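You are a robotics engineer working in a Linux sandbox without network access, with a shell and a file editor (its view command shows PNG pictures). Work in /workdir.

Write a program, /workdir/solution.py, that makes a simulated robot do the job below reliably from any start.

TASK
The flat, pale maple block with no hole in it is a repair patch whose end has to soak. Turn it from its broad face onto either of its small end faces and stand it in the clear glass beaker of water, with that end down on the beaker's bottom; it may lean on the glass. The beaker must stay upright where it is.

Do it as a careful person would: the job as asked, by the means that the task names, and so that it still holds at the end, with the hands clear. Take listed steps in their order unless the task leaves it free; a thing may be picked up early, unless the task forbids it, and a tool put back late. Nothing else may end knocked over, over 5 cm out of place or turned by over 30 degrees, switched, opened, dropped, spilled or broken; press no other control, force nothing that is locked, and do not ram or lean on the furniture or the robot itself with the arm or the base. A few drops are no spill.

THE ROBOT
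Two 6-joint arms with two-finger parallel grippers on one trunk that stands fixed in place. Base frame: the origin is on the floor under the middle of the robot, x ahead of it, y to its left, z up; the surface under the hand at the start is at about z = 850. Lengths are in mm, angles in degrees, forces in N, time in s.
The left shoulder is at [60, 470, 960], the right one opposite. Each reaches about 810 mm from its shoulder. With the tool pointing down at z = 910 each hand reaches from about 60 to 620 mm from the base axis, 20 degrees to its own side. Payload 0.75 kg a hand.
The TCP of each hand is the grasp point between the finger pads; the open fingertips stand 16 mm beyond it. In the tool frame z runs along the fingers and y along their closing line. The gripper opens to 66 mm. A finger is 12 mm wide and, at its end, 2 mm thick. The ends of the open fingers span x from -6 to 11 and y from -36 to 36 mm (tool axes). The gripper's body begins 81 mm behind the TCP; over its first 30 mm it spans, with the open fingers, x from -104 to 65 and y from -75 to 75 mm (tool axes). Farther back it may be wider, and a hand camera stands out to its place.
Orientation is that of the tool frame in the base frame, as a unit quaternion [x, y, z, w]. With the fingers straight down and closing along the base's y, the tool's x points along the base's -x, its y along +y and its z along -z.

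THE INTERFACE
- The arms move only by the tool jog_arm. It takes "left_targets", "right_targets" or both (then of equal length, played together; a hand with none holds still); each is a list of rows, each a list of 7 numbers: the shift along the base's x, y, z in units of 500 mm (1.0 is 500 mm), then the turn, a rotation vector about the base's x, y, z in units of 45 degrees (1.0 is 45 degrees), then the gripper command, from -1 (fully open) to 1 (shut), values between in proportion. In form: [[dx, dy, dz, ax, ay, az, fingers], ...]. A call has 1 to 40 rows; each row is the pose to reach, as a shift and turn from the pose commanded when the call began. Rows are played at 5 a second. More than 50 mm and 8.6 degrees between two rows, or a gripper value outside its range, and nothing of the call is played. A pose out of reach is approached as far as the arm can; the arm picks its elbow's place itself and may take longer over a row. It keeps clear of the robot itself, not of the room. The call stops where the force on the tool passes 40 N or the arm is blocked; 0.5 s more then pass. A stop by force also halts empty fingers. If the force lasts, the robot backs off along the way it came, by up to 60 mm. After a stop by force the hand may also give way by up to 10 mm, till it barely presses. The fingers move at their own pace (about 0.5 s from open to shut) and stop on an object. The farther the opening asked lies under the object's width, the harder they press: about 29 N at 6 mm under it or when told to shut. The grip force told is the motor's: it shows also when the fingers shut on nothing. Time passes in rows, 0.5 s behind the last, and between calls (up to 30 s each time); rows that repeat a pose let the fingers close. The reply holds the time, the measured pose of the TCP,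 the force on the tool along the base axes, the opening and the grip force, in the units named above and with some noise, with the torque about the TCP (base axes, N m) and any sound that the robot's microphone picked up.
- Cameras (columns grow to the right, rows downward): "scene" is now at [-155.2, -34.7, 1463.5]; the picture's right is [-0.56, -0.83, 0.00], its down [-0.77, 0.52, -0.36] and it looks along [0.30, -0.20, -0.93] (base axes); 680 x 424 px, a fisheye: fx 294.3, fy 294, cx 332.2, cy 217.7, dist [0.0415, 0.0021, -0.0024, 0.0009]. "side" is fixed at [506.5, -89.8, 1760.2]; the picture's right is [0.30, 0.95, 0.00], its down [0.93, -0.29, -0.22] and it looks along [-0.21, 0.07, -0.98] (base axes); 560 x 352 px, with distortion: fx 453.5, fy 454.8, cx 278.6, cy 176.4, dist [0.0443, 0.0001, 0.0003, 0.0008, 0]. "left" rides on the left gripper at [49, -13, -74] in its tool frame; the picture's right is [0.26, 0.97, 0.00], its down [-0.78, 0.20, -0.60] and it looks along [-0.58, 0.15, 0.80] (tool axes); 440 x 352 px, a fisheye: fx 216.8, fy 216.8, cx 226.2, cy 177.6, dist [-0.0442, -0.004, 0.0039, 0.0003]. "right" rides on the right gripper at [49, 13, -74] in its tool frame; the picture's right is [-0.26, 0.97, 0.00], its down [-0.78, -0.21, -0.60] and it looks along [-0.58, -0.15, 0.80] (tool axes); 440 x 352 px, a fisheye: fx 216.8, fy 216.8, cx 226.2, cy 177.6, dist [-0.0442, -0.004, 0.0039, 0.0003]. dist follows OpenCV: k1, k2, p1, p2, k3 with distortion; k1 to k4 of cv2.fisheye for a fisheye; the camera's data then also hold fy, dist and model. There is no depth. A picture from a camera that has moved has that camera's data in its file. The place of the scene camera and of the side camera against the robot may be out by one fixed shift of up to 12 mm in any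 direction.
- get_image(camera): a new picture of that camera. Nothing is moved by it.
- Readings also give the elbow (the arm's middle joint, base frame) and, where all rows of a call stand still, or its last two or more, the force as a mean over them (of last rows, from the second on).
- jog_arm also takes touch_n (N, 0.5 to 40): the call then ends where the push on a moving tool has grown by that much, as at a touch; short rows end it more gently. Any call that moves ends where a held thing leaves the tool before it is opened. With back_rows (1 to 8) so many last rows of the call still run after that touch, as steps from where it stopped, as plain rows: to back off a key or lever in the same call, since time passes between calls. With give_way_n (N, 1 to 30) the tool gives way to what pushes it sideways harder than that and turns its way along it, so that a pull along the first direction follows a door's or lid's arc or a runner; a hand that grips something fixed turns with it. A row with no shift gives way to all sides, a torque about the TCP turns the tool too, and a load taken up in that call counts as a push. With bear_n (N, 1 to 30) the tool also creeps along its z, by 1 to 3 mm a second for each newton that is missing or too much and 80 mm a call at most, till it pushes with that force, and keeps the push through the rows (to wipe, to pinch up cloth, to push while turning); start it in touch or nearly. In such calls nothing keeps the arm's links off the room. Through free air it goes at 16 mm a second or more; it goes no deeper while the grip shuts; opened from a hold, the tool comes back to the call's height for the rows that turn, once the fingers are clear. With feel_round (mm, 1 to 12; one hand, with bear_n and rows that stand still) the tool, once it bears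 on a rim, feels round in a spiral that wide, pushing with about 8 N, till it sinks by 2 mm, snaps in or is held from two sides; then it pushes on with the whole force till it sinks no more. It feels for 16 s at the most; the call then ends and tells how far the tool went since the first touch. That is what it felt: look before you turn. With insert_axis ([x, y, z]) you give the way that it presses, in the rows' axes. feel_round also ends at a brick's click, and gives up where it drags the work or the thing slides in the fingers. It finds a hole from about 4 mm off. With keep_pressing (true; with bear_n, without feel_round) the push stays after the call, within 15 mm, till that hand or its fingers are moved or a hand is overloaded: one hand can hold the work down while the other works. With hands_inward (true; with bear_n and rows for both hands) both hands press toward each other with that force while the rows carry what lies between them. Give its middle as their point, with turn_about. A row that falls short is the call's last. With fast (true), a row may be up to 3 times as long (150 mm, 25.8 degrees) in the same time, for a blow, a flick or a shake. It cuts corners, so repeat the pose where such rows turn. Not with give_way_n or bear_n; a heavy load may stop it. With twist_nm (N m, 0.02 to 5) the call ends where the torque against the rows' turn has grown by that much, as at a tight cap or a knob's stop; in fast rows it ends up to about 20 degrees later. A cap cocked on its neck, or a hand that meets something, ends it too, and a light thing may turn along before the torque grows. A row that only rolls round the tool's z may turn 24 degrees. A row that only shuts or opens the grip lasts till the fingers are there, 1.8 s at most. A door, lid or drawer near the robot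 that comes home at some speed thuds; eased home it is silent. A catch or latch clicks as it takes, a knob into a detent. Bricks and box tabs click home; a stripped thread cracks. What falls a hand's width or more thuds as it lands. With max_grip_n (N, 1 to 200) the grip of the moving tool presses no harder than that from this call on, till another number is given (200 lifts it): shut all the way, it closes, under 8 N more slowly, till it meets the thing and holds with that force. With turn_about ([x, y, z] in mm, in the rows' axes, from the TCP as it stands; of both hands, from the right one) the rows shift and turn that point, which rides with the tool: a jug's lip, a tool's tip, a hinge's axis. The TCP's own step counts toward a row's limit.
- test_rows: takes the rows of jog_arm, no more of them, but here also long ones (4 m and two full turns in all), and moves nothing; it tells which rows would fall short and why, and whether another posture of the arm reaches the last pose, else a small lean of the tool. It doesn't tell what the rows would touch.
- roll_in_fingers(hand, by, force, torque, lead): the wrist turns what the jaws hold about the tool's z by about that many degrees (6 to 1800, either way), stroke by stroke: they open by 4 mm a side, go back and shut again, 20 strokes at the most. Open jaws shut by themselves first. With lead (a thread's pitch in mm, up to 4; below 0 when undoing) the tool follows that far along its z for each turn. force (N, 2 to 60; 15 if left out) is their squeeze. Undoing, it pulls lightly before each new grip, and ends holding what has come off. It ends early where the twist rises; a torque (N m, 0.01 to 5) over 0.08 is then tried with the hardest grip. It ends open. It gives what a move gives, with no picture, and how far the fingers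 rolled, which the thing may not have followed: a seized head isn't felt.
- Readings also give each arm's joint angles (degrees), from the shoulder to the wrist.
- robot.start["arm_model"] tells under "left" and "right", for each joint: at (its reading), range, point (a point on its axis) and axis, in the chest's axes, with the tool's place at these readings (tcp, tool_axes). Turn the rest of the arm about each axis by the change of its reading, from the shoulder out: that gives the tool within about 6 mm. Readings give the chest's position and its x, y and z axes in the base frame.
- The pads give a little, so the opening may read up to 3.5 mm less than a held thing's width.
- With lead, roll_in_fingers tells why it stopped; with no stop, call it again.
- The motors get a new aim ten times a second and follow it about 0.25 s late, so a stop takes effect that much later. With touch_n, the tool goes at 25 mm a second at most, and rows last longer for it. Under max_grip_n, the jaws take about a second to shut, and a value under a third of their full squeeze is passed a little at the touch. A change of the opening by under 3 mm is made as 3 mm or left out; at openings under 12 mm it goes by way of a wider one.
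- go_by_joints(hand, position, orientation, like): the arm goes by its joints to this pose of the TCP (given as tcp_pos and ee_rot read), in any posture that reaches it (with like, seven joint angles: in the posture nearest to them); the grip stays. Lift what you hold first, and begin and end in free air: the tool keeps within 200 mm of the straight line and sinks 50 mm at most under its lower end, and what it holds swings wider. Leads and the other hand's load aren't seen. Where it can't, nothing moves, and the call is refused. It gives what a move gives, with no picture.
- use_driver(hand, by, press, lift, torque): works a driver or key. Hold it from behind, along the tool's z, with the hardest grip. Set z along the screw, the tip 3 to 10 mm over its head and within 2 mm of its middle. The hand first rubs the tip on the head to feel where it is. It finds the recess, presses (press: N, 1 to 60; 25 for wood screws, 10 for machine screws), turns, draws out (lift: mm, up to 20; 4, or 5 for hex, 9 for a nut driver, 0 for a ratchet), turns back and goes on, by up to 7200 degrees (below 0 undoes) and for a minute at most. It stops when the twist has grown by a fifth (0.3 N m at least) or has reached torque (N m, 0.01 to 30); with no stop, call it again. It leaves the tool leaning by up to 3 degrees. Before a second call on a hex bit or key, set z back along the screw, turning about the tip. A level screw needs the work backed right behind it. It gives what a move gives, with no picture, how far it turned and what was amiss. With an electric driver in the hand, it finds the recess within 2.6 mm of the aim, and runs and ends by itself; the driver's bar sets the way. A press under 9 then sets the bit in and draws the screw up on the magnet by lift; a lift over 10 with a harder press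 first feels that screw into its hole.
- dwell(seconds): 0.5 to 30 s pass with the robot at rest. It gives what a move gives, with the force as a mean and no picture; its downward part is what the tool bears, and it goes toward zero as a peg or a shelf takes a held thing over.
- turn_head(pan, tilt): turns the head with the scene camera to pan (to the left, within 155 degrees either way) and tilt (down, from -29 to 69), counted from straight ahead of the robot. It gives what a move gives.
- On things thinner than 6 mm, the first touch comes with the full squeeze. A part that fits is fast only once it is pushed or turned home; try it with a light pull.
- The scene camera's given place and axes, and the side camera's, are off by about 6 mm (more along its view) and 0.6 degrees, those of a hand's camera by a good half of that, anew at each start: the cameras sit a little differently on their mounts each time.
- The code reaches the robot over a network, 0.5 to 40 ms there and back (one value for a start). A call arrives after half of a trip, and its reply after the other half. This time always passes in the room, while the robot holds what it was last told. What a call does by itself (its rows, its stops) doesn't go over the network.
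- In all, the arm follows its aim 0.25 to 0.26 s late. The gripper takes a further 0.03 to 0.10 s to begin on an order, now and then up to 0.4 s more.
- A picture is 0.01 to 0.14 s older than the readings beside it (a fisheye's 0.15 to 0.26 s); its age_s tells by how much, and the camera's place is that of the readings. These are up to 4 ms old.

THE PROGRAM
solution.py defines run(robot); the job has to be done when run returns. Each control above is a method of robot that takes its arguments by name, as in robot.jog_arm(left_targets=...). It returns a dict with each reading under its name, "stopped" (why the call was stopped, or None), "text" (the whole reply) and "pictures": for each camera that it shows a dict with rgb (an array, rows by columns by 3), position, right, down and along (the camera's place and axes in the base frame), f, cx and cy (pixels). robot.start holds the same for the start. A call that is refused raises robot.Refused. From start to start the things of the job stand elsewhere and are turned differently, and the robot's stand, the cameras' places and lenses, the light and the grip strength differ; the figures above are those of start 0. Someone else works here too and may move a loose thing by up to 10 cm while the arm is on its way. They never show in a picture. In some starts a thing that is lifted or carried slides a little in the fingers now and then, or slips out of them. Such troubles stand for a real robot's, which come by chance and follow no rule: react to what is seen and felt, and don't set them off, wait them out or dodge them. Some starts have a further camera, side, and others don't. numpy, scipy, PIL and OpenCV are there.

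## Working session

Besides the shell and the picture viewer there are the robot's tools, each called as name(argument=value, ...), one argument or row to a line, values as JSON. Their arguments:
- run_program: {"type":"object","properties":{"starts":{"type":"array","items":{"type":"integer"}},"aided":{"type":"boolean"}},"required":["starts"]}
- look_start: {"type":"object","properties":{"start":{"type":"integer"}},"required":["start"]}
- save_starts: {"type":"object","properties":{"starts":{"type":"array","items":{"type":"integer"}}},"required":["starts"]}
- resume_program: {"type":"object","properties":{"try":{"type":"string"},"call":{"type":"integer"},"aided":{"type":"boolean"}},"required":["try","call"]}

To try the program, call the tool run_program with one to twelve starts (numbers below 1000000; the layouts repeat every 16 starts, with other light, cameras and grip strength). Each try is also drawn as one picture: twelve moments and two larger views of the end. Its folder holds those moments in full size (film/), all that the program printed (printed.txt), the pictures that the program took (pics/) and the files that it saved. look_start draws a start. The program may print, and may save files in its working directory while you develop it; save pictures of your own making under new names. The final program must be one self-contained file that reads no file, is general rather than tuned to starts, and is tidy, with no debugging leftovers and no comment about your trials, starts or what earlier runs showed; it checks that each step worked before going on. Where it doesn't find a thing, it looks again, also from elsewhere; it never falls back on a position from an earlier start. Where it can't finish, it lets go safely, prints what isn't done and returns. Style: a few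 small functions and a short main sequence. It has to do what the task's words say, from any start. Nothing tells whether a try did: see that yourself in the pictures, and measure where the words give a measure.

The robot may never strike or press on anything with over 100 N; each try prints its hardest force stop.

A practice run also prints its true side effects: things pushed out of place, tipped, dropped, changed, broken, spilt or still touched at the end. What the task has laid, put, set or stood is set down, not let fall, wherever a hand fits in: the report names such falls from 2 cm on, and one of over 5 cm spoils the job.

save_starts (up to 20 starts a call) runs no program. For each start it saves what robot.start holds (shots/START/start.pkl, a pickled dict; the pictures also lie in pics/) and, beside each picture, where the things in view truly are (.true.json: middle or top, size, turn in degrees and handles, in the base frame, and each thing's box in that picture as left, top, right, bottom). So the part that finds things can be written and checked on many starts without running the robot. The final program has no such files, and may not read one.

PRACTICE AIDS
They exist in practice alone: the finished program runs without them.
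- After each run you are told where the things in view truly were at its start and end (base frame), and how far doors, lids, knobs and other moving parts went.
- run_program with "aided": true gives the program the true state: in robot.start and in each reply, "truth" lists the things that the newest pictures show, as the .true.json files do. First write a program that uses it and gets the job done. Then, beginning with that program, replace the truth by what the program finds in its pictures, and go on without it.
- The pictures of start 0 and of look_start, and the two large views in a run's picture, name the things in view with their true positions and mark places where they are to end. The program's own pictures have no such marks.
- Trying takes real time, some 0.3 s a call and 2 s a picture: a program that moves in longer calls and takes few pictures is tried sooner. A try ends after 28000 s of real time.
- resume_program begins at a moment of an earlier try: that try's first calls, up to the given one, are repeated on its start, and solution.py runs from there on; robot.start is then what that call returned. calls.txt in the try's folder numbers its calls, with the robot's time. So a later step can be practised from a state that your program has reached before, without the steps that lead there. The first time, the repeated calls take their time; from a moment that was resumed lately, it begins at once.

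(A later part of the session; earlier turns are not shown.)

```bash
cd /workdir/dev; ls; cat main.py
```

```text
base.py
build.sh
chroma.py
dbg.py
devlog.py
e1.py
e2.py
e3.py
e4.py
e5.py
e6.py
feas.py
fing.pkl
fol.pkl
gb.pkl
lay.pkl
lib.py
main.py
main_v1.py
main_v2.py
motion.py
t1.py
t10.py
t11.py
t12.py
t13.py
t14.py
t15.py
t16.py
t17.py
t18.py
t19.py
t2.py
t20.py
t21.py
t22.py
t23.py
t24.py
t25.py
t26.py
t27.py
t28.py
t29.py
t3.py
t30.py
t31.py
t32.py
t33.py
t34.py
t35.py
t36.py
t37.py
t38.py
t39.py
t3b.py
t4.py
t40.py
t5.py
t6.py
t7.py
t8.py
t9.py
vis.py
vis2.py
"""Stand the maple patch on its end in the beaker of water.

Poses are 4 x 4 matrices in the base frame (mm). The block's frame has x along its length, away from
the gripped end, and z out of the face that the hand camera sees. The beaker's frame stands in the
middle of its foot.
"""
import cv2
import numpy as np
from numpy.linalg import inv, norm
from scipy.optimize import least_squares
from scipy.spatial.transform import Rotation

TABLE = 850.0
HALF = np.array([55.0, 30.0, 6.0])              # half the block's size
RIM_R, RIM_Z, FLOOR_Z = 35.5, 94.0, 4.0         # the beaker
WATER_R, WATER_Z = 33.0, 24.0
WORKPLACE = np.array([430.0, -20.0, TABLE])

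UPPER_ARM, FOREARM, HAND, ELBOW_BEND = 305.9, 300.0, 200.0, 11.31
JOINT_RANGE = np.array([[-175, -104, 2, -175, -105, -175], [175, 70, 178, 175, 126, 175]])
OPEN, SHUT = -1.0, 1.0


class Trouble(Exception):
    """A step did not work."""


# ---------------------------------------------------------------- geometry

def pose(turn=np.eye(3), at=(0, 0, 0)):
    matrix = np.eye(4)
    matrix[:3, :3], matrix[:3, 3] = turn, at
    return matrix


def turn(axes, degrees):
    return Rotation.from_euler(axes, degrees, degrees=True).as_matrix()


def shift(x=0.0, y=0.0, z=0.0):
    return pose(at=(x, y, z))


def nudge(x):
    return pose(Rotation.from_rotvec(x[3:], degrees=True).as_matrix(), x[:3])


def change(a, b):
    """Shift and rotation vector that lead from pose a to pose b."""
    return np.r_[b[:3, 3] - a[:3, 3], Rotation.from_matrix(b[:3, :3] @ a[:3, :3].T).as_rotvec(degrees=True)]


def place(frame, points):
    return np.asarray(points, float) @ frame[:3, :3].T + frame[:3, 3]


def azimuth(vector):
    return np.degrees(np.arctan2(vector[1], vector[0]))


# The tool in the block's frame. It leans, so that it is still above the bench when the block hangs.
LEANING = turn("y", 180 - 22)
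GRASP = pose(LEANING, [-41, 0, 0.5] - LEANING @ [-1.9, 0, 17.3])
HANGING = turn("y", 90) @ turn("x", 180)
CORNERS = HALF * [[x, y, z] for x in (-1, 1) for y in (-1, 1) for z in (-1, 1)]
GRIPPER = np.array([[x, y, z]
                    for z, back, front, wide in ((17, -2, 11, 36), (-15, -12, 18, 48), (-48, -24, 25, 62),
                                                 (-81, -104, 65, 75), (-130, -104, 65, 75))
                    for x in np.linspace(back, front, 7) for y in np.linspace(-wide, wide, 7)])


# ---------------------------------------------------------------- the arm

class Arm:
    """One arm, moved along paths in its joints with their friction made up for."""

    def __init__(self, robot, side):
        self.robot, self.side, self.reply = robot, side, robot.start
        self.sense = 1 if side == "right" else -1
        self.shoulder = np.array([60.0, -470.0 * self.sense, 960.0])
        self.grip = OPEN
        self.strain = np.zeros(6)       # how far the command is ahead of each joint
        self.skew = np.eye(4)           # how the hand is truly turned against its readings
        self.mount = None               # the hand camera in the tool frame
        self.held = None                # the block in the tool frame
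        self.source = None              # the tool's pose where it took the block

    @property
    def tool(self):
        turned, at = self.reply[self.side + "_ee_rot"], self.reply[self.side + "_tcp_pos"]
        return pose(Rotation.from_quat(turned).as_matrix(), at) @ self.skew

    @property
    def block(self):
        return self.tool @ self.held

    @property
    def width(self):
        return self.reply[self.side + "_width"]

    @property
    def holding(self):
        return self.grip == SHUT and abs(self.width - 2 * HALF[1]) < 4.5

    @property
    def joints(self):
        read = np.delete(self.reply[self.side + "_joint angles"], 2)
        exact = self.solve(self.tool, read)
        return exact if exact is not None and np.abs(exact - read).max() < 0.6 else read

    def forward(self, q):
        swivel = turn("z", self.sense * q[0])
        upper, fore = swivel @ turn("y", q[1] + ELBOW_BEND), swivel @ turn("y", q[1] + q[2])
        hand = fore @ turn("ZYZ", q[3:] * [self.sense, 1, self.sense])
        return pose(hand, self.shoulder + UPPER_ARM * upper[:, 2] + FOREARM * fore[:, 2] + HAND * hand[:, 2]) @ self.skew

    def wrist(self, tool):
        return place(tool @ self.skew.T, [0, 0, -HAND]) - self.shoulder

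    def solve(self, tool, like=None):
        """Joint angles for a tool pose, or None where it is out of reach."""
        wrist = self.wrist(tool)
        span = norm(wrist)
        if not 100 < span < UPPER_ARM + FOREARM:
            return None
        spread = (UPPER_ARM ** 2 - FOREARM ** 2) / span
        pitch, above, below = np.degrees(np.arccos(
            [wrist[2] / span, (span + spread) / (2 * UPPER_ARM), (span - spread) / (2 * FOREARM)]))
        fore = turn("ZY", [azimuth(wrist), pitch + below])
        hand = Rotation.from_matrix(fore.T @ (tool @ self.skew.T)[:3, :3]).as_euler("ZYZ", degrees=True) * [self.sense, 1, self.sense]
        arm = [self.sense * azimuth(wrist), pitch - above - ELBOW_BEND, above + below + ELBOW_BEND]
        both = np.r_[arm, hand], np.r_[arm, (hand * [1, -1, 1] + [0, 180, 0]) % 360 - 180]
        return both[0] if like is None else min(both, key=lambda q: np.abs(q - like).sum())

    def ease(self, *tools):
        """Degrees that these poses leave to a joint's end, a straight elbow or a straight wrist."""
        postures = [self.solve(tool) for tool in tools]
        if any(q is None for q in postures):
            return -np.inf
        return min(min(*(q - JOINT_RANGE[0]), *(JOINT_RANGE[1] - q), q[2] - 20, q[4] - 8) for q in postures)

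    def within_reach(self, tool):
        """The pose, drawn level toward the shoulder as far as the arm needs it."""
        wrist = self.wrist(tool)
        beyond = max(0, 1 - np.sqrt(585 ** 2 - wrist[2] ** 2) / norm(wrist[:2]))
        return shift(*(-beyond * wrist[:2])) @ tool

    def dead_band(self, q):
        return np.array([0.12, 0.45 + 0.0016 * norm(self.wrist(self.forward(q))[:2]), 0.45, 0.12, 0.25, 0.15])

    def follow(self, curve):
        """Go along curve(t), joint angles for t from 0 to 1, and end with the joints relaxed."""
        poses = [self.forward(curve(t)) for t in np.linspace(0, 1, 21)]
        steps = np.array([change(a, b) for a, b in zip(poses, poses[1:])])
        count = int(20 * max(norm(steps[:, :3], axis=1).max() / 20, norm(steps[:, 3:], axis=1).max() / 3.5)) + 3
        if count > 36:
            self.follow(lambda t: curve(t / 2))
            return self.follow(lambda t: curve(0.5 + t / 2) + (1 - t) * (self.joints - curve(0.5)))
        start = self.joints
        path = [curve(t) for t in (1 - np.cos(np.linspace(0, np.pi, count + 1)[1:])) / 2]
        ways, anchor = np.zeros((count, 6)), start
        for i, q in enumerate(path):
            moving = np.abs(q - anchor) > 0.06
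            ways[i], anchor = np.where(moving, np.sign(q - anchor), ways[i - 1]), np.where(moving, q, anchor)
        for i in reversed(range(count - 1)):
            ways[i] = np.where(ways[i] == 0, ways[i + 1], ways[i])
        aims = [start + 0.8 * ways[0] * self.dead_band(start)] + [q + way * self.dead_band(q) for q, way in zip(path, ways)]
        commanded = self.forward(start + self.strain)
        self.jog([change(commanded, self.forward(q)) for q in aims + aims[-1:] * 2 + path[-1:]])
        band, end = self.dead_band(start), self.joints
        LOG.append(('follow', self.side, start, self.strain, path[-1], ways[-1], end, band, self.holding, self.reply[self.side+'_force'], self.reply[self.side+'_ft_torque']))
        self.strain = np.where((end - start) * ways[-1] > 0.1, 0, np.clip(path[-1] - end, -band, band))
        if self.reply["stopped"]:
            raise Trouble(f"the arm was stopped ({self.reply['stopped']})")

    def jog(self, changes):
        rows = [[*(c[:3] / 500).tolist(), *(c[3:] / 45).tolist(), self.grip] for c in changes]
        self.reply = self.robot.jog_arm(**{self.side + "_targets": rows})

    def posture(self, tool, like=None):
        q = self.solve(tool, like)
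        if q is None:
            raise Trouble("a pose is out of reach")
        return q

    def line(self, goal):
        start, like = self.tool, self.joints
        way = change(start, goal)
        self.follow(lambda t: self.posture(pose(nudge(t * way)[:3, :3] @ start[:3, :3], start[:3, 3] + t * way[:3]), like))

    def swing(self, goal):
        """Go by the joints, in an arc that keeps the hand and its load above the beaker."""
        self.skew = np.eye(4)
        start, end = self.joints, self.posture(goal)
        load = np.r_[GRIPPER, place(self.held, CORNERS)] if self.holding else GRIPPER

        def arc(rise):
            return lambda t: start + t * (end - start) - [0, rise * np.sin(np.pi * t), 0, 0, 0, 0]

        def lowest(curve, times):
            return min(place(self.forward(curve(t)), load)[:, 2].min() for t in times)

        floor = min(TABLE + RIM_Z + 45, lowest(arc(0), (0, 1)) - 5)
        self.follow(arc(next((r for r in range(0, 30, 2) if lowest(arc(r), np.linspace(0, 1, 25)) > floor), 30)))

    def rise(self, height):
        """Go straight up until the TCP is so high above the bench."""
        if self.tool[2, 3] < TABLE + height - 10:
            self.line(self.within_reach(shift(z=TABLE + height - self.tool[2, 3]) @ self.tool))

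    def park(self):
        self.rise(200)
        self.swing(pose(turn("y", 180), [280, -430 * self.sense, 1150]))

    def inch(self, miss):
        """Make miss(tool) small with as few of the arm's joints as will do, since each adds its own error."""
        start = self.joints
        slopes = np.column_stack([miss(self.forward(start + step)) - miss(self.tool) for step in np.eye(6)])
        steps = [np.linalg.pinv(slopes * used) @ -miss(self.tool) for used in np.ndindex(2, 2, 1, 1, 1, 2)][1:]
        step = min(steps, key=lambda s: norm(miss(self.forward(start + s))) + np.sum(0.5 * (np.abs(s) > 1e-6) + 0.1 * np.abs(s)))
        note('inch', step[[0,1,5]] * 10)
        self.follow(lambda t: start + t * step)

    def press(self, force):
        """Aim below the hand's place, which the soft joints turn into about this push (N), and ease off."""
        before, depth = self.joints, force * (norm(self.tool[:2, 3] - self.shoulder[:2]) / 385) ** 2
        self.jog(np.outer(np.interp(range(24), [0, 12, 16, 22], [0, depth, depth, 0]), [0, 0, -1, 0, 0, 0]))
        self.strain += before - self.joints

    def fingers(self, grip):
        self.grip = grip
        self.jog(np.zeros((5, 6)))

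    def level(self, thing):
        """A thing on the bench is level, so its seeming tilt is the hand's: correct the hand, give the thing's pose."""
        tool = self.tool
        self.skew = self.skew @ pose(tool[:3, :3].T @ nudge(np.r_[0, 0, 0, np.degrees(np.cross(thing[:3, 2], [0, 0, 1]))])[:3, :3] @ tool[:3, :3])
        return self.tool @ inv(tool) @ thing

    def look(self):
        view = View(self.robot.get_image(camera=self.side)["pictures"][self.side])
        if self.mount is not None:
            view.frame = self.tool @ self.mount
        return view


# ---------------------------------------------------------------- pictures

class View:
    """A fisheye picture with its camera's pose and the colour channels that the searches use."""

    def __init__(self, picture):
        self.picture = picture
        axes = np.column_stack([picture["right"], picture["down"], picture["along"]])
        self.frame = pose(Rotation.from_matrix(axes).as_matrix(), picture["position"])
        self.rgb = picture["rgb"].astype(np.float32)
        red, self.green, blue = np.moveaxis(np.log(cv2.GaussianBlur(self.rgb, (0, 0), 0.7) + 8), -1, 0)
        self.warm = red - blue                      # low in water
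        self.pale = 1.2 * self.green - red + np.clip(blue - 5, 0, None)     # high on maple; blue is the last to clip
        bench = (self.warm > 0.3) & (red > 4.35)
        bench_red, bench_warm = (np.median(c[bench]) if bench.any() else 0 for c in (red, self.warm))
        self.lit = ((red > bench_red - 1.1) & (self.green < red + 0.1)).astype(np.float32)
        self.wood = cv2.erode(((self.warm > 0.12) & (red > bench_red - 0.75)).astype(np.float32), np.ones((3, 3)))
        self.maple = self.wood * ((self.warm > 0.6 * bench_warm) | (red > 5.55)) * (red > bench_red - 0.35)

    def pixels(self, points):
        lens, p = self.picture, place(inv(self.frame), points)
        off_axis = norm(p[..., :2], axis=-1) + 1e-9
        angle = np.arctan2(off_axis, p[..., 2])
        scale = angle * np.polyval([*lens["dist"][3::-1], 1], angle ** 2) / off_axis
        return p[..., :2] * scale[..., None] * [lens["f"], lens["fy"]] + [lens["cx"], lens["cy"]]


def sample(channel, pixels):
    flat = pixels.astype(np.float32).reshape(-1, pixels.shape[-2], 2)
    return cv2.remap(channel, flat, None, cv2.INTER_LINEAR).reshape(pixels.shape[:-1] + channel.shape[2:])


# Coarse searches, in maps of the bench as seen from above

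CELL = 2.0


def map_points(centre, span, height):
    ticks = np.arange(-span, span + 1, CELL)
    x, y = np.meshgrid(centre[0] + ticks, centre[1] + ticks)
    return np.stack([x, y, np.full_like(x, TABLE + height)], -1)


def beside(values, offset):
    """The map's values at this offset (mm) from each cell."""
    return np.roll(values, -np.round(np.asarray(offset)[::-1] / CELL).astype(int), (0, 1))


def best_cell(score, border):
    inner = score[border:-border, border:-border]
    row, column = np.add(np.unravel_index(inner.argmax(), inner.shape), border)
    return float(score[row, column]), row, column


def search_block(view, centre, span):
    """Score and pose of the best rectangle of the block's size that is paler than the wood round it."""
    points = map_points(centre, span + 60, 2 * HALF[2])
    pixels, size, found = view.pixels(points), len(points), []
    maps, middle = [sample(c, pixels) for c in (view.pale, view.wood, view.maple)], (size - 1) / 2
    for angle in range(0, 180, 5):
        warp = cv2.getRotationMatrix2D((middle, middle), angle, 1)
        pale, wood, maple = (cv2.warpAffine(m, warp, (size, size)) for m in maps)
        sides = []
        for out in np.array([[1, 0], [-1, 0], [0, 1], [0, -1]]):
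            step = np.clip((beside(pale, -3 * out) - beside(pale, 3 * out)) / 0.06, -1, 1)
            edge = 0.15 + beside(wood, -5 * out) * (0.45 + beside(wood, 3 * out) * (step - 0.6))
< truncated lines 378-455 >
... return rising(view.rgb, across)[..., 0] / 200


def greyer_inside(view, across):
    return np.tanh(rising(view.warm, across) / 0.1)


def paler_inside(view, across):
    wood = sample(view.wood, across).mean(1)
    edge = 0.25 * rising(view.pale, across, 6) - rising(view.pale, across)
    return np.tanh(edge / 0.03) * np.roll(wood, 4, 1) * (1 + np.roll(wood, -4, 1)) / 2 + edge


def any_edge(view, across):
    return np.tanh(np.hypot(norm(rising(view.rgb, across), axis=-1) / 45, rising(view.pale, across) / 0.04))


def snap(view, frame, model, cue, reach):
    """For each stroke: the nearest good edge within reach (pixels), its normal and its strength."""
    pixels, outside = np.moveaxis(view.pixels(place(frame, model)), 1, 0)
    normal = np.gradient(pixels, axis=1)[..., ::-1] * [1, -1]
    normal *= np.sign(np.sum(normal * (outside - pixels), (1, 2), keepdims=True)) / (norm(normal, axis=-1, keepdims=True) + 1e-9)
    offsets = np.arange(-reach - 5, reach + 5.01, 0.5)
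    rating, offsets = cue(view, pixels[:, :, None] + normal[:, :, None] * offsets[:, None])[:, 9:-9], offsets[10:-10]
    before, here, after = rating[:, :-2], rating[:, 1:-1], rating[:, 2:]
    peaks = np.where((here >= before) & (here > after), np.clip(here, 0, None), 0)
    best = np.arange(len(model)), np.argmax(peaks * np.exp(-0.5 * (offsets / reach) ** 2), 1)
    between = np.clip(0.25 * (before - after)[best] / ((before - 2 * here + after)[best] - 1e-9), -0.25, 0.25)
    return pixels + normal * (offsets[best[1]] + between)[:, None, None], normal, np.minimum(peaks[best], 1)


def fit(view, guess, doubt, parts, start=np.zeros(6), reaches=(8, 5, 3, 2)):
    """Quality (0 to 1) and pose of the fit of (model, cue) parts; doubt is the guess's, in mm and degrees."""
    x, doubt, points = start, np.asarray(doubt, float), np.concatenate([model[:, 0] for model, _ in parts])
    for reach in reaches:
        edges, normal, weight = map(np.concatenate, zip(*(snap(view, guess @ nudge(x), *part, reach) for part in parts)))

        def misses(x):
            return np.sum((view.pixels(place(guess @ nudge(x), points)) - edges) * normal, -1).mean(1)

        def residuals(x, scale=max(reach / 4, 0.5)):
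            miss = misses(x) / scale
            return np.r_[weight * np.sign(miss) * scale * np.sqrt(np.log1p(miss ** 2)) / 0.3, x / doubt]

        x = least_squares(residuals, x, x_scale=doubt, max_nfev=12).x
    return float(np.mean(weight * np.exp(-misses(x) ** 2))), guess @ nudge(x)


def best(fits):
    return max(fits, key=lambda f: f[0])


def behind_block(view, block, points):
    eye = place(inv(block), view.frame[:3, 3])
    rays = place(inv(block), points) - eye
    near, far = np.sort([(-HALF - 1.5 - eye) / rays, (HALF + 1.5 - eye) / rays], 0)
    return near.max(-1) < np.minimum(far.min(-1), 1)


def fit_lying(view, guess, doubt):
    rough = fit(view, guess, doubt, [(LYING_EDGES, paler_inside)], reaches=(14, 8, 4, 2))[1]
    return fit(view, rough, doubt, [(HELD_EDGES, any_edge)], reaches=(3, 2))


def fit_held(view, guess):
    """Fit the block in the fingers, where it may have slid and tipped a little."""
    slides = [np.zeros(6)] + [np.array([x, 0, z - 0.8 * tip, 0, tip, 0]) for x in (-4, 4) for z in (-3, 3) for tip in (-8, 0, 8)]
    return best(fit(view, guess, [6, 1.5, 6, 1, 8, 1], [(HELD_EDGES, any_edge)], slide, (12, 6, 3, 2)) for slide in slides)


def fit_standing(view, beaker, height):
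    """Fit the upper end of the block as it stands in the beaker, its lower end at about this height."""
    guess = beaker @ pose(HANGING, [0, 0, height + HALF[0]])
    return best(fit(view, guess, [6, 2, 4, 2, 2, 2], [(END_EDGES, any_edge)], np.array([x, 0, z, 0, 0, 0.0]), (12, 6, 3, 2))
                for x in (-4, 0, 4) for z in (-4, 0, 4))


def fit_beaker(view, guess, block, doubt=(4, 4, 4, 0.1, 0.1, 0.1)):
    """Fit the rim, and the water's edge where it shows through the mouth."""
    eye, shore = place(inv(guess), view.frame[:3, 3]), WATER_EDGES[:, 0, 1]
    at_rim = shore + (eye - shore) * (RIM_Z - WATER_Z) / (eye[2] - WATER_Z)
    parts = (RIM_EDGES, darker_inside), (WATER_EDGES[norm(at_rim[:, :2], axis=1) < RIM_R - 4.5], greyer_inside)
    parts = [(model[~behind_block(view, block, place(guess, model[:, 0, 1]))], cue) for model, cue in parts]
    parts = [part for part in parts if len(part[0])]
    return fit(view, guess, doubt, parts) if parts else (0.0, guess)


# ---------------------------------------------------------------- the job

def calibrate(arm):
    """Find how the hand camera sits, from the open fingers in its picture."""
    view, parts = arm.look(), [(finger_edges(arm.width), finger_cue)]
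    quality, tool = best(fit(view, arm.tool, [3, 3, 3, 0.25, 0.25, 0.25], parts, np.array([x, y, 0, 0, 0, 0.0]), (12, 6, 3, 2))
                         for x in (-3, 3) for y in (-4, 4))
    note('fingers', quality, change(np.eye(4), inv(arm.tool) @ tool))
    arm.mount = inv(tool) @ view.frame


def overviews(robot, arm):
    """Pictures of the workplace: by the head's camera, again with the arm aside, then by the hand's."""
    for pan, tilt in (0, 50), (-20, 60), (20, 60):
        robot.turn_head(pan=pan, tilt=tilt)
        yield View(robot.get_image(camera="scene")["pictures"]["scene"])
        arm.park()
    arm.swing(pose(turn("y", 180), [280, -100 * arm.sense, 1150]))
    yield arm.look()


def survey(robot, arm, search, sure):
    """Rough pose of a thing, from as many pictures as it takes to be sure."""
    found = []
    for view in overviews(robot, arm):
        found.append(search(view, WORKPLACE, 300))
        note('survey', found[-1][0], found[-1][1][:2, 3])
        if found[-1][0] > sure:
            break
    score, frame = best(found)
    if score < 0.6 * sure:
        raise Trouble("the block or the beaker is not in sight")
    return frame


def choose_end(arm, block, beaker):
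    """The block's pose counted from the end that the arm takes with most room."""
    def merit(end):
        hull = place(inv(beaker) @ end @ GRASP, GRIPPER)
        room = np.maximum(norm(hull[:, :2], axis=1) - RIM_R, hull[:, 2] - RIM_Z).min()
        swivel = norm(change(arm.tool, end @ GRASP)[3:])
        return min(arm.ease(end @ GRASP, end @ shift(z=60) @ GRASP), room, 25) + (180 - swivel) / 30

    merit, end = best((merit(end), end) for end in (block, block @ pose(turn("z", 180))))
    note('end', merit)
    if merit < 0:
        raise Trouble("neither end of the block can be reached")
    return end


def find_lying(view, expected):
    """Quality and pose of the block in a near picture, its ends named as in the expected pose."""
    guesses = [search_block(view, expected[:3, 3], span)[1] for span in (30, 140)]
    guesses = [guess @ pose(turn("z", 180 * (guess[:3, 0] @ expected[:3, 0] < 0))) for guess in guesses]
    return best(fit_lying(view, guess, [10, 10, 15, 3, 3, 4]) for guess in guesses)


def hover(arm, block, beaker):
    """Come over the block and find it with the hand camera."""
    for _ in range(3):
        expected = choose_end(arm, block, beaker)
        arm.swing(arm.within_reach(expected @ shift(x=-25, z=130) @ GRASP))
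        calibrate(arm)
        quality, block = find_lying(arm.look(), expected)
        note('hover', 0, quality, block)
        if quality < 0.68:
            raise Trouble("the block is not where it was seen")
        off, block = change(expected, block), arm.level(block)
        if norm(off[:2]) < 45 and abs(off[5]) < 25:
            return block
    raise Trouble("the block does not lie still")


def pick(arm, block):
    """Lower the open fingers round the block's end, looking at every step, and grip it."""
    heights = [60, 30, 14, 0]
    for _ in range(12):
        goal = shift(z=heights[0]) @ GRASP
        arm.line(block @ goal)
        quality, block = fit_lying(arm.look(), block, [4, 4, 4, 1, 1, 1.5])
        off = change(goal, inv(block) @ arm.tool)
        note('pick', heights[0], quality, off)
        if quality < 0.55:
            raise Trouble("the block has moved")
        if heights[0] == 0 and off[2] > 5:
            heights.insert(0, 14)
        elif heights[0] > 14 or np.all(np.abs(off[:3]) < ([4, 1.8, 4] if heights[0] else [2.5, 3, 1.5])):
            heights.pop(0)
        if not heights:
            break
    else:
        raise Trouble("the fingers do not come round the block")
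    arm.fingers(SHUT)
    if not arm.holding:
        raise Trouble("the fingers missed the block")
    arm.held, arm.source = inv(GRASP), arm.tool
    arm.line(shift(z=25) @ arm.tool)
    check_hold(arm, arm.look())


def check_hold(arm, view):
    """Measure anew how the block sits in the fingers."""
    if not arm.holding:
        raise Trouble("the block slipped out")
    quality, block = fit_held(view, arm.block)
    note('held', quality, change(np.eye(4), GRASP @ inv(arm.tool) @ block))
    if quality < 0.5:
        raise Trouble("the block has shifted in the fingers")
    arm.held = inv(arm.tool) @ block


def hanging(arm, frame, height, swung=0):
    """The tool pose that hangs the block on the frame's axis, its lower end so high."""
    return frame @ pose(turn("y", -swung) @ HANGING, [0, 0, height + 2 * HALF[0]]) @ shift(HALF[0]) @ inv(arm.held)


def peeking(arm, frame):
    """The block above the beaker, its end swung out of the camera's way."""
    return hanging(arm, frame, RIM_Z + 45, swung=16)


def face_arm(arm, beaker):
    """The beaker's frame turned to the heading from which the arm serves it with most ease."""
    def merit(frame):
        poses = peeking(arm, frame), hanging(arm, frame, RIM_Z + 25), hanging(arm, frame, 0)
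        return min(arm.ease(*poses), 30) + (180 - norm(change(arm.tool, poses[1])[3:])) / 30

    straight = azimuth(beaker[:3, 3] - arm.shoulder) - azimuth(beaker[:3, 0])
    frames = [beaker @ pose(turn("z", straight + angle)) for angle in range(-50, 51, 5)]
    merit, frame = best((merit(frame), frame) for frame in frames)
    note('heading', merit, azimuth(frame[:3, 0]) - azimuth(beaker[:3, 3] - arm.shoulder))
    if merit < 0:
        raise Trouble("the beaker is out of reach")
    return frame


def carry(arm, beaker):
    """Turn the block upright and bring it over the beaker; gives the beaker's pose as seen from there."""
    arm.rise(170)
    for _ in range(3):
        beaker = face_arm(arm, beaker)
        arm.swing(peeking(arm, beaker))
        view = arm.look()
        check_hold(arm, view)
        score, found = search_beaker(view, beaker[:3, 3], 140)
        quality, found = fit_beaker(view, found @ pose(beaker[:3, :3]), arm.block, [10, 10, 15, 3, 3, 0.1])
        note('peek', score, quality, found)
        if quality < 0.4:
            raise Trouble("the beaker is not where it was seen")
        moved, beaker = norm((found - beaker)[:2, 3]), arm.level(found)
        if moved < 50:
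            return beaker
    raise Trouble("the beaker does not stand still")


def lower_end(block, beaker):
    """Where the block's lower end is: ahead of the beaker's axis, aside of it, and how high."""
    return place(inv(beaker) @ block, [HALF[0], 0, 0])


def watch(arm, beaker):
    """Measure the hold and the beaker anew."""
    view = arm.look()
    check_hold(arm, view)
    quality, beaker = fit_beaker(view, beaker, arm.block)
    block = inv(beaker) @ arm.block
    note('insert', quality, place(block, [HALF[0], 0, 0]), block[:2, 0] * 57.3, beaker[:2, 2] * 57.3,
         place(beaker, [0, 0, 94]), arm.reply[arm.side + '_force'])
    if quality < 0.3:
        raise Trouble("the beaker has moved")
    return beaker


def enter(arm, beaker):
    """Line the block's end up with the mouth and put it in."""
    for height in RIM_Z + 25, RIM_Z + 9:
        arm.line(hanging(arm, beaker, height))
        beaker = watch(arm, beaker)
    for _ in range(30):
        ahead, aside, height = lower_end(arm.block, beaker)
        if height < RIM_Z - 4:
            return beaker
        overhang = np.hypot(abs(ahead) + HALF[2], abs(aside) + HALF[1]) - norm(HALF[1:])
        goal = RIM_Z + 16 if height < RIM_Z + 2 else height if overhang > 0.8 else RIM_Z - 13
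        note('step', goal, overhang)
        arm.inch(lambda tool: (lower_end(tool @ arm.held, beaker) - [0, 0, goal]) * [0.35, 1, 0.2])
        beaker = watch(arm, beaker)
    raise Trouble("the block does not go into the beaker")


def gap_below(arm, beaker):
    """How far the block that stands in the beaker is above its bottom; infinite if it is not seen there."""
    view = arm.look()
    quality, beaker = fit_beaker(view, beaker, beaker @ pose(HANGING, [0, 0, FLOOR_Z + HALF[0]]))
    seen, block = fit_standing(view, beaker, FLOOR_Z + 2)
    gap = place(inv(beaker) @ block, [-HALF[0], 0, 0])[2] - 2 * HALF[0] - FLOOR_Z
    note('gap', quality, seen, gap, place(beaker, [0, 0, 94]), beaker[:2, 2] * 57.3)
    return gap if quality > 0.25 and seen > 0.55 else np.inf


def lower(arm, beaker):
    """Let the block down and seat it on the beaker's bottom, where it fits snugly."""
    for height in 55, 25, FLOOR_Z + 1:
        arm.line(hanging(arm, beaker, height))
        quality, seen = fit_beaker(arm.look(), beaker, arm.block)
        beaker = seen if quality > 0.3 else beaker
        note('lower', quality, lower_end(arm.block, beaker), place(beaker, [0, 0, 94]), beaker[:2, 2] * 57.3, arm.reply[arm.side + '_force'])
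    for force in 15, 22:
        arm.press(force)
        if gap_below(arm, beaker) < 2:
            break
    return beaker


def let_go(arm, beaker):
    arm.fingers(OPEN)
    arm.line(shift(z=45) @ arm.tool)
    print("The block stands in the beaker." if gap_below(arm, beaker) < 4 else "Not done: the block is not seen on the beaker's bottom.")
    arm.park()


def put_back(arm):
    """Lay the block down where it was taken."""
    arm.park()
    arm.swing(arm.within_reach(shift(z=130) @ arm.source))
    arm.line(shift(z=20) @ arm.source)
    arm.line(arm.source)
    arm.fingers(OPEN)


def withdraw(arm, keep):
    """Take the hand aside; a block that is still well held may stay in it."""
    if arm.holding:
        arm.rise(230)
        if not keep or fit_held(arm.look(), arm.block)[0] < 0.5:
            put_back(arm)
    if not arm.holding:
        arm.fingers(OPEN)
        arm.look()
    arm.park()


def run(robot):
    arm = Arm(robot, "right")
    Arm(robot, "left").park()
    for attempt in range(10):
        try:
            if attempt:
                withdraw(arm, keep=attempt % 3)
            if attempt == 9:
                break
            beaker = survey(robot, arm, search_beaker, 0.5)
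            if not arm.holding:
                pick(arm, hover(arm, survey(robot, arm, search_block, 0.7), beaker))
            return let_go(arm, lower(arm, enter(arm, carry(arm, beaker))))
        except (Trouble, robot.Refused) as trouble:
            note('trouble', trouble)
            print(trouble, arm.reply['clock'], arm.tool[:3, 3])
    print("Not done: the block does not stand in the beaker.")
```

```bash
cd /workdir/dev; cat devlog.py; cat t40.py; cat t19.py; cat lib.py; ls /workdir/runs
```

```text
# ---- development logging
import pickle, traceback
np.set_printoptions(precision=1, suppress=True, linewidth=170)
LOG=[]; NOTES=[]
def fmt(a):
    if isinstance(a,np.ndarray) and a.shape==(4,4): return str(np.r_[a[:3,3],Rotation.from_matrix(a[:3,:3]).as_euler('xyz',degrees=True)])
    if isinstance(a,(float,np.floating)): return f'{a:.2f}'
    return str(a)
def note(*a):
    NOTES.append(' '.join(fmt(x) for x in a)); LOG.append(('note',[str(x) if isinstance(x,Exception) else x for x in a]))
_look=Arm.look
def look(self):
    v=_look(self); LOG.append(('look',v.picture,v.frame,self.tool,self.width)); NOTES.append(f'  [look {sum(l[0]=="look" for l in LOG)-1} t={self.reply["clock"]} w={self.width}]'); return v
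Arm.look=look
_jog=Arm.jog
def jog(self,*a,**k):
    _jog(self,*a,**k); LOG.append(('jog',self.side,{k:v for k,v in self.reply.items() if k!='pictures'}))
    if self.reply['stopped']: NOTES.append('STOP '+self.reply['text'])
Arm.jog=jog
_run=run
def run(robot):
    try: _run(robot)
    except Exception: NOTES.append(traceback.format_exc()); print(NOTES[-1][-500:])
    finally:
        pickle.dump(LOG,open('log.pkl','wb')); open('notes.txt','w').write('\n'.join(NOTES)+'\n')
exec(open('lib.py').read())
from multiprocessing import Pool
note=lambda *a:None
def regain(v,target):
    if not target: return v
    g=np.median(v.rgb[...,1][(v.warm>.3)&(v.rgb[...,0]>70)]);p=dict(v.picture);p['rgb']=np.clip(v.rgb*target/g,0,255).astype(np.uint8)
    w=View(p);w.frame=v.frame;return w
def one(p):
    V=load(p);out=[];rng=np.random.default_rng(1)
    def first(f): return next((v for v in V if f(v.notes)),None)
    H=first(lambda n:'hover' in n and n['hover'][1]>.8);P=[first(lambda n:'pick' in n and n['pick'][0]==h and n['pick'][1]>.6) for h in(60,0)]
    L=first(lambda n:'held' in n);K=first(lambda n:'peek' in n);I=[v for v in V if 'insert' in v.notes][1:2]
    G=[v for v in V if 'gap' in v.notes]
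    for t in TARGETS:
        r={}
        B=H.notes['hover'][2];q,F=find_lying(regain(H,t),B@nudge([10,-12,0,0,0,3]));r['hover']=(q,norm((F-B)[:3,3]))
        for v,n in zip(P,('p60','p0')):
            if v is None: continue
            o=v.notes['pick'][2];T=shift(z=v.notes['pick'][0])@GRASP;T=pose(nudge(o)[:3,:3]@T[:3,:3],T[:3,3]+o[:3]);B=v.tool@inv(T)
            q,F=fit_lying(regain(v,t),B@nudge([1.5,-1.5,1,0,0,.5]),[4,4,4,1,1,1.5]);r[n]=(q,norm(place(F,[-41,0,0])-place(B,[-41,0,0])))
        for v,n in [(L,'lift'),(K,'hpeek')]+[(i,'hins') for i in I]:
            if v is None: continue
            B=v.tool@inv(GRASP)@nudge(v.notes['held'][1]);w=regain(v,t);q,F=fit_held(w,B@nudge([1.5,-.5,1,0,1,0]));r[n]=(q,norm((place(inv(B)@F,[55,0,0]))[1:]*[1,.35]))
            if n=='hpeek':
                K0=v.notes['peek'][2];s,F=search_beaker(w,K0[:3,3]+[9,7,0],140);q,F=fit_beaker(w,F,B,[10,10,15,3,3,.1]);r['peek']=(q,norm(place(F,[0,0,94])-place(K0,[0,0,94])))
            if n=='hins':
                n_=v.notes['insert'];z=np.r_[n_[3]/57.3,1];K0=pose(Rotation.from_rotvec(np.cross([0,0,1],z)).as_matrix(),n_[4]-94*z/norm(z))
                q,F=fit_beaker(w,K0@shift(1,-1,1),B);r['rim']=(q,norm((inv(B)[:3,:3]@(place(F,[0,0,94])-n_[4]))*[.2,1,.35]))
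        out.append(r)
    return p[8:],out
TARGETS=(0,85,205,230)
if __name__=='__main__':
    with Pool(2) as pool: R=pool.map(one,sorted(sum((glob.glob(f'../runs/{a}_*') for a in sys.argv[1:]),[])))
    for k,t in enumerate(TARGETS):
        print('bench green',t)
        for n in('hover','p60','p0','lift','hpeek','peek','hins','rim'):
            a=[(o[k][n][0],o[k][n][1],p) for p,o in R if n in o[k]]
            print('  ',n,'q',[(round(x[0],2),x[2][-2:]) for x in sorted(a)[:3]],'err',[(round(float(x[1]),1),x[2][-2:]) for x in sorted(a,key=lambda x:-x[1])[:3]])
exec(open('t16.py').read().split('if __name__')[0])
ST=[pickle.load(open(f'../shots/{s}/start.pkl','rb'))['pictures']['scene'] for s in range(76)]
def blocks(S):
    out=[]
    for s in S:
        L=LAY[s%16];v=View(ST[s]);B=search_block(v,WORKPLACE,300)
        u=v.pixels(np.array(L[0]));cv2.circle(v.maple,tuple(int(a) for a in u),22,0,-1);B2=search_block(v,WORKPLACE,300)
        out.append((B[0]-B2[0],s,B[0],B2[0],norm(B[1][:2,3]-L[0][:2]),*B2[1][:2,3]))
    return np.array(sorted(out))
def beakers(S):
    out=[]
    for s in S:
        L=LAY[s%16];v=View(ST[s]);B=search_beaker(v,WORKPLACE,300)
        u=v.pixels(np.array(L[2])-[0,0,20]);cv2.circle(v.lit,tuple(int(a) for a in u),18,0,-1);B2=search_beaker(v,WORKPLACE,300)
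        out.append((B[0]-B2[0],s,B[0],B2[0],norm(B[1][:2,3]-L[2][:2]),*B2[1][:2,3]))
    return np.array(sorted(out))
np.set_printoptions(precision=2)
if __name__=='__main__':
  o=beakers(range(76));print(o[:8],o[:,2].min(),o[:,3].max(),o[:,4].max())
  o=blocks(range(76));print(o[:8],o[:,2].min(),o[:,3].max(),o[:,4].max())
  S=[int(a) for a in o[:20,1]]
  for MW,MR,DK,MINW in((.6,.4,.7,1),(.5,.3,.7,1),(.5,.4,.5,1),(.5,.4,.9,1),(.5,.4,.7,.3)):
    o=blocks(S);print(MW,MR,DK,MINW,o[:6,0],o[:,2].min().round(2),o[:,3].max().round(2),o[:,4].max().round())
exec(open('../solution.py').read())
import sys,glob
LAY=pickle.load(open('lay.pkl','rb'))
def load(path):
    """[(view, notes that follow it)]"""
    out=[]
    for g in pickle.load(open(path+'/log.pkl','rb')):
        if g[0]=='look':
            v=View(g[1]);v.frame=g[2];v.tool=g[3];v.width=g[4];v.notes={};v.path=path;v.i=len(out);out.append(v)
        elif g[0]=='note' and out: out[-1].notes[g[1][0]]=g[1][1:]
    return out
def big(v,sc=3): return cv2.resize(v.picture['rgb'][...,::-1],None,fx=sc,fy=sc,interpolation=cv2.INTER_CUBIC)
def draw(im,v,T,model,sc=3,col=(255,0,0),step=2):
    for u in v.pixels(place(T,model[:,0])).reshape(-1,2)[::step]:
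        if np.abs(u).max()<2000: cv2.circle(im,tuple(int(a*16) for a in (u+.5)*sc-.5),14,col,-1,cv2.LINE_AA,4)
    return im
def around(im,u,half,sc=3): return cv2.getRectSubPix(im,(2*half*sc,2*half*sc),tuple(float(a) for a in np.asarray(u)*sc))
def label(im,t): cv2.putText(im,t,(3,14),0,.5,(0,255,0),1);return im
def tile(ims,cols,out='../v/a.png'):
    h=max(i.shape[0] for i in ims);w=max(i.shape[1] for i in ims)
    M=np.zeros((-(-len(ims)//cols)*h,cols*w,3),np.uint8)
    for k,i in enumerate(ims): M[k//cols*h:k//cols*h+i.shape[0],k%cols*w:k%cols*w+i.shape[1]]=i
    cv2.imwrite(out,M)
def start_of(p): return int(p.split('start')[-1])
002_start4
003_start1
004_start1
004_start2
004_start3
005_start1
005_start2
005_start3
006_start3
006_start4
007_start1
007_start10
007_start7
008_start1
008_start3
008_start4
009_start0
009_start10
009_start11
009_start12
009_start13
009_start2
009_start3
009_start5
009_start6
009_start7
009_start8
009_start9
013_start8
014_start6
015_start14
015_start15
015_start16
015_start17
015_start18
015_start19
015_start20
015_start21
015_start22
015_start23
015_start24
015_start28
016_start17
016_start19
016_start24
016_start25
016_start26
016_start27
016_start29
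016_start30
016_start31
016_start32
016_start33
016_start34
017_start26
018_start26
019_start26
020_start17
020_start33
020_start35
020_start36
020_start37
020_start38
020_start39
020_start40
020_start41
020_start42
020_start43
020_start44
```

```bash
cd /workdir/dev; sed -n 285,385p main.py; grep -h hover ../runs/016_*/notes.txt ../runs/020_*/notes.txt | awk '{print $3}' | sort -n | head -8; grep hover ../runs/016_*/notes.txt ../runs/020_*/notes.txt | awk '$3<0.82'
```

```text
    ticks = np.arange(-span, span + 1, CELL)
    x, y = np.meshgrid(centre[0] + ticks, centre[1] + ticks)
    return np.stack([x, y, np.full_like(x, TABLE + height)], -1)


def beside(values, offset):
    """The map's values at this offset (mm) from each cell."""
    return np.roll(values, -np.round(np.asarray(offset)[::-1] / CELL).astype(int), (0, 1))


def best_cell(score, border):
    inner = score[border:-border, border:-border]
    row, column = np.add(np.unravel_index(inner.argmax(), inner.shape), border)
    return float(score[row, column]), row, column


def search_block(view, centre, span):
    """Score and pose of the best rectangle of the block's size that is paler than the wood round it."""
    points = map_points(centre, span + 60, 2 * HALF[2])
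    pixels, size, found = view.pixels(points), len(points), []
    maps, middle = [sample(c, pixels) for c in (view.pale, view.wood, view.maple)], (size - 1) / 2
    for angle in range(0, 180, 5):
        warp = cv2.getRotationMatrix2D((middle, middle), angle, 1)
        pale, wood, maple = (cv2.warpAffine(m, warp, (size, size)) for m in maps)
        sides = []
        for out in np.array([[1, 0], [-1, 0], [0, 1], [0, -1]]):
            step = np.clip((beside(pale, -3 * out) - beside(pale, 3 * out)) / 0.06, -1, 1)
            edge = 0.15 + beside(wood, -5 * out) * (0.45 + beside(wood, 3 * out) * (step - 0.6))
            edge = cv2.dilate(cv2.blur(edge, (1, 25) if out[0] else (49, 1)), np.ones((1, 3) if out[0] else (3, 1)))
            sides.append(beside(edge, out * HALF[:2]))
        filled = np.clip(cv2.blur(maple, (51, 27)) - 0.8, -1, 0)
        score, row, column = best_cell((2 * np.mean(sides, 0) + np.min(sides, 0)) / 3 + 2 * filled, 30)
        found.append((score, pose(turn("z", angle), [centre[0], centre[1], TABLE + HALF[2]])
                      @ shift((column - middle) * CELL, (row - middle) * CELL)))
    return max(found, key=lambda f: f[0])


def search_beaker(view, centre, span):
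    """Score and pose of the best grey disc with a thin ring above it."""
    points = map_points(centre, span + 40, 0)
    low, high = view.pixels(points + [0, 0, 29.5]), view.pixels(points + [0, 0, RIM_Z])
    warm, lit, green = sample(view.warm, low), sample(view.lit, low), sample(view.green, high)
    water, rim, block = [], [], np.ones((3, 3))
    for angle in np.radians(np.arange(0, 360, 15)):
        out = np.array([np.cos(angle), np.sin(angle)])
        step = np.clip((beside(warm, 36 * out) - beside(warm, 26 * out)) / 0.15, -1, 1)
        water.append(0.3 + beside(lit, 36 * out) * (step - 0.3))
        inner, outer = (beside(green, r * out) - beside(green, 34.2 * out) for r in (29.2, 39.2))
        line = np.maximum(np.minimum(inner, outer), 0.5 * np.minimum(-inner, -outer))
        rim.append(cv2.dilate(np.clip(line / 0.1, 0, 1), block))
    lit = cv2.blur(lit, (21, 21)) ** 2
    score, row, column = best_cell(np.clip(np.mean(water, 0), 0, 1) * np.sqrt(cv2.dilate(np.mean(rim, 0), block)) * lit, 20)
    return score, pose(at=points[row, column])


# Fine fits of a thing's edges. A model is a set of strokes: a few points along an edge, and the same
# points moved outward. A cue rates places across each stroke for how much they look like that edge.

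def strokes(a, b, count, outward, points=8):
    along = np.linspace(a, b, count * points).reshape(count, points, 3)
    return np.stack([along, along + outward], 1)


def ring(radius, height, count):
    angle = np.linspace(-np.pi, np.pi, 3 * count, endpoint=False).reshape(count, 3, 1)
    out = np.concatenate([np.cos(angle), np.sin(angle), 0 * angle], -1)
    return np.stack([radius * out, (radius + 1) * out], 1) + [0, 0, height]


def block_edges(ends, first, last, count):
    """The edges across these ends of the block, and those along it from first to last."""
    length, width, thick = HALF
    return np.concatenate(
        [strokes([x * length, 3 - width, z * thick], [x * length, width - 3, z * thick], 4, [x, 0, z]) for x, z in ends]
        + [strokes([first - length, y * width, thick], [last - length, y * width, thick], count, [0, y, 0]) for y in (-1, 1)])


def finger_edges(width):
    edges = []
    for side in (1, -1):
        front, back = np.array([[x, side * (width / 2 + 0.5), 17.3] for x in (8.1, -1.9)])
        inner, outer, corner = np.array([[-0.35, 0.09 * side, -1], [0.21, 0.42 * side, -1], front + [0, 1.6 * side, 0]])
        edges += [strokes(front - [2, 0, 0], back + [2, 0, 0], 2, [0, 0, 1]),
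                  strokes(back + 2 * inner, back + 26 * inner, 4, [-1, 0, 0]),
                  strokes(corner + 2 * outer, corner + 20 * outer, 4, [1, 0, 0])]
    return np.concatenate(edges)


LYING_EDGES = block_edges([(-1, 1), (1, 1)], 3, 107, 6)
HELD_EDGES = block_edges([(-1, 1), (-1, -1), (1, 1)], 18, 107, 6)
END_EDGES = np.concatenate([block_edges([(-1, 1), (-1, -1)], 2, 18, 2)]
                           + [strokes(HALF * [-1, y, -0.8], HALF * [-1, y, 0.8], 2, [0, y, 0]) for y in (-1, 1)])
RIM_EDGES, WATER_EDGES = ring(RIM_R, RIM_Z, 48), ring(WATER_R, WATER_Z, 24)


def rising(channel, across, gap=2):
    profile = sample(channel, across).mean(1)
    return np.roll(profile, -gap, 1) - np.roll(profile, gap, 1)


def darker_inside(view, across):
0.20
0.24
0.25
0.27
0.28
0.29
0.29
0.29
../runs/016_start30/notes.txt:hover 0.83 0.76 [ 375.1 -184.1  858.8    0.4   -2.1  -13.4]
../runs/020_start39/notes.txt:hover 0.59 0.75 [ 508.9 -176.8  844.6   -1.8    0.7   48.4]
../runs/020_start39/notes.txt:hover 0.52 0.77 [ 502.5 -270.5  844.8   -0.9    1.6   46. ]
../runs/020_start40/notes.txt:hover 0.62 0.28 [ 355.6 -240.5  853.7   -0.3   -1.5   98.6]
../runs/020_start40/notes.txt:hover 0.55 0.51 [ 336.6 -128.8  859.3   -1.3   -3.5  120.4]
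../runs/020_start40/notes.txt:hover 0.55 0.20 [ 362.9 -263.8  849.4    1.9    1.5   97.8]
../runs/020_start40/notes.txt:hover 0.65 0.35 [ 375.4 -239.8  828.3    9.3    1.9   93.7]
../runs/020_start40/notes.txt:hover 0.55 0.63 [ 321.6 -101.4  868.3   -4.3    2.   114. ]
../runs/020_start40/notes.txt:hover 0.48 0.41 [ 334.4 -101.6  839.6  -15.3    2.3   32.3]
../runs/020_start40/notes.txt:hover 0.61 0.27 [ 353.1 -239.8  857.9    0.8    1.5   96.3]
../runs/020_start40/notes.txt:hover 0.52 0.49 [ 336.6 -128.5  858.7   -1.6   -3.1  120.4]
../runs/020_start40/notes.txt:hover 0.60 0.30 [ 354.1 -227.1  865.2    1.    -3.8   19.4]
../runs/020_start40/notes.txt:hover 0.50 0.38 [ 460.9 -199.2  845.9    1.7    0.9  102.8]
../runs/020_start40/notes.txt:hover 0.57 0.33 [ 368.2 -245.2  841.2    5.8    3.9   91.9]
../runs/020_start40/notes.txt:hover 0.57 0.54 [ 337.6 -128.9  858.5   -1.2   -2.4  120.1]
../runs/020_start40/notes.txt:hover 0.56 0.25 [ 355.7 -263.9  855.3   -0.8    3.3   90.7]
../runs/020_start40/notes.txt:hover 0.63 0.29 [ 350.1 -240.1  861.4   -0.9    0.4   95.7]
../runs/020_start40/notes.txt:hover 0.53 0.57 [323.  -64.8 842.7  -9.1   0.9  85.7]
../runs/020_start40/notes.txt:hover 0.65 0.45 [342.8 -61.5 845.3   0.5  -7.  119.7]
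../runs/020_start40/notes.txt:hover 0.63 0.29 [ 348.5 -251.3  867.2   -0.6    6.1   93.3]
../runs/020_start40/notes.txt:hover 0.52 0.49 [ 334.4 -133.   863.5    1.6   -4.4  122.2]
../runs/020_start40/notes.txt:hover 0.52 0.29 [ 357.6 -267.2  851.7   -1.9    1.4   92.1]
../runs/020_start40/notes.txt:hover 0.56 0.29 [ 355.1 -240.2  854.    -1.4    0.3   96.3]
../runs/020_start40/notes.txt:hover 0.54 0.55 [ 336.1 -126.   857.1   -1.    -3.3  119.8]
../runs/020_start40/notes.txt:hover 0.63 0.33 [ 354.2 -224.   851.3   -2.     2.5   23.2]
../runs/020_start40/notes.txt:hover 0.52 0.40 [ 337.9 -202.5  810.5   11.9   -4.    94.6]
../runs/020_start40/notes.txt:hover 0.60 0.24 [ 365.1 -249.5  833.5    2.5   -0.    82.4]
../runs/020_start40/notes.txt:hover 0.48 0.38 [323.6 -88.  857.3  -9.3   1.8  74. ]
../runs/020_start40/notes.txt:hover 0.53 0.35 [319.3 -63.9 877.3  -3.1  -0.2  96.5]
../runs/020_start40/notes.txt:hover 0.53 0.29 [ 361.7 -245.5  848.3    1.9   -0.2   96. ]
../runs/020_start40/notes.txt:hover 0.54 0.39 [322.  -93.7 854.8  -1.7   0.8 115.8]
../runs/020_start40/notes.txt:hover 0.51 0.42 [316.4 -34.9 816.3  -8.7  -4.3  88.6]
../runs/020_start40/notes.txt:hover 0.64 0.39 [332.  -65.8 855.3  -3.6  -6.2 118.1]
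```

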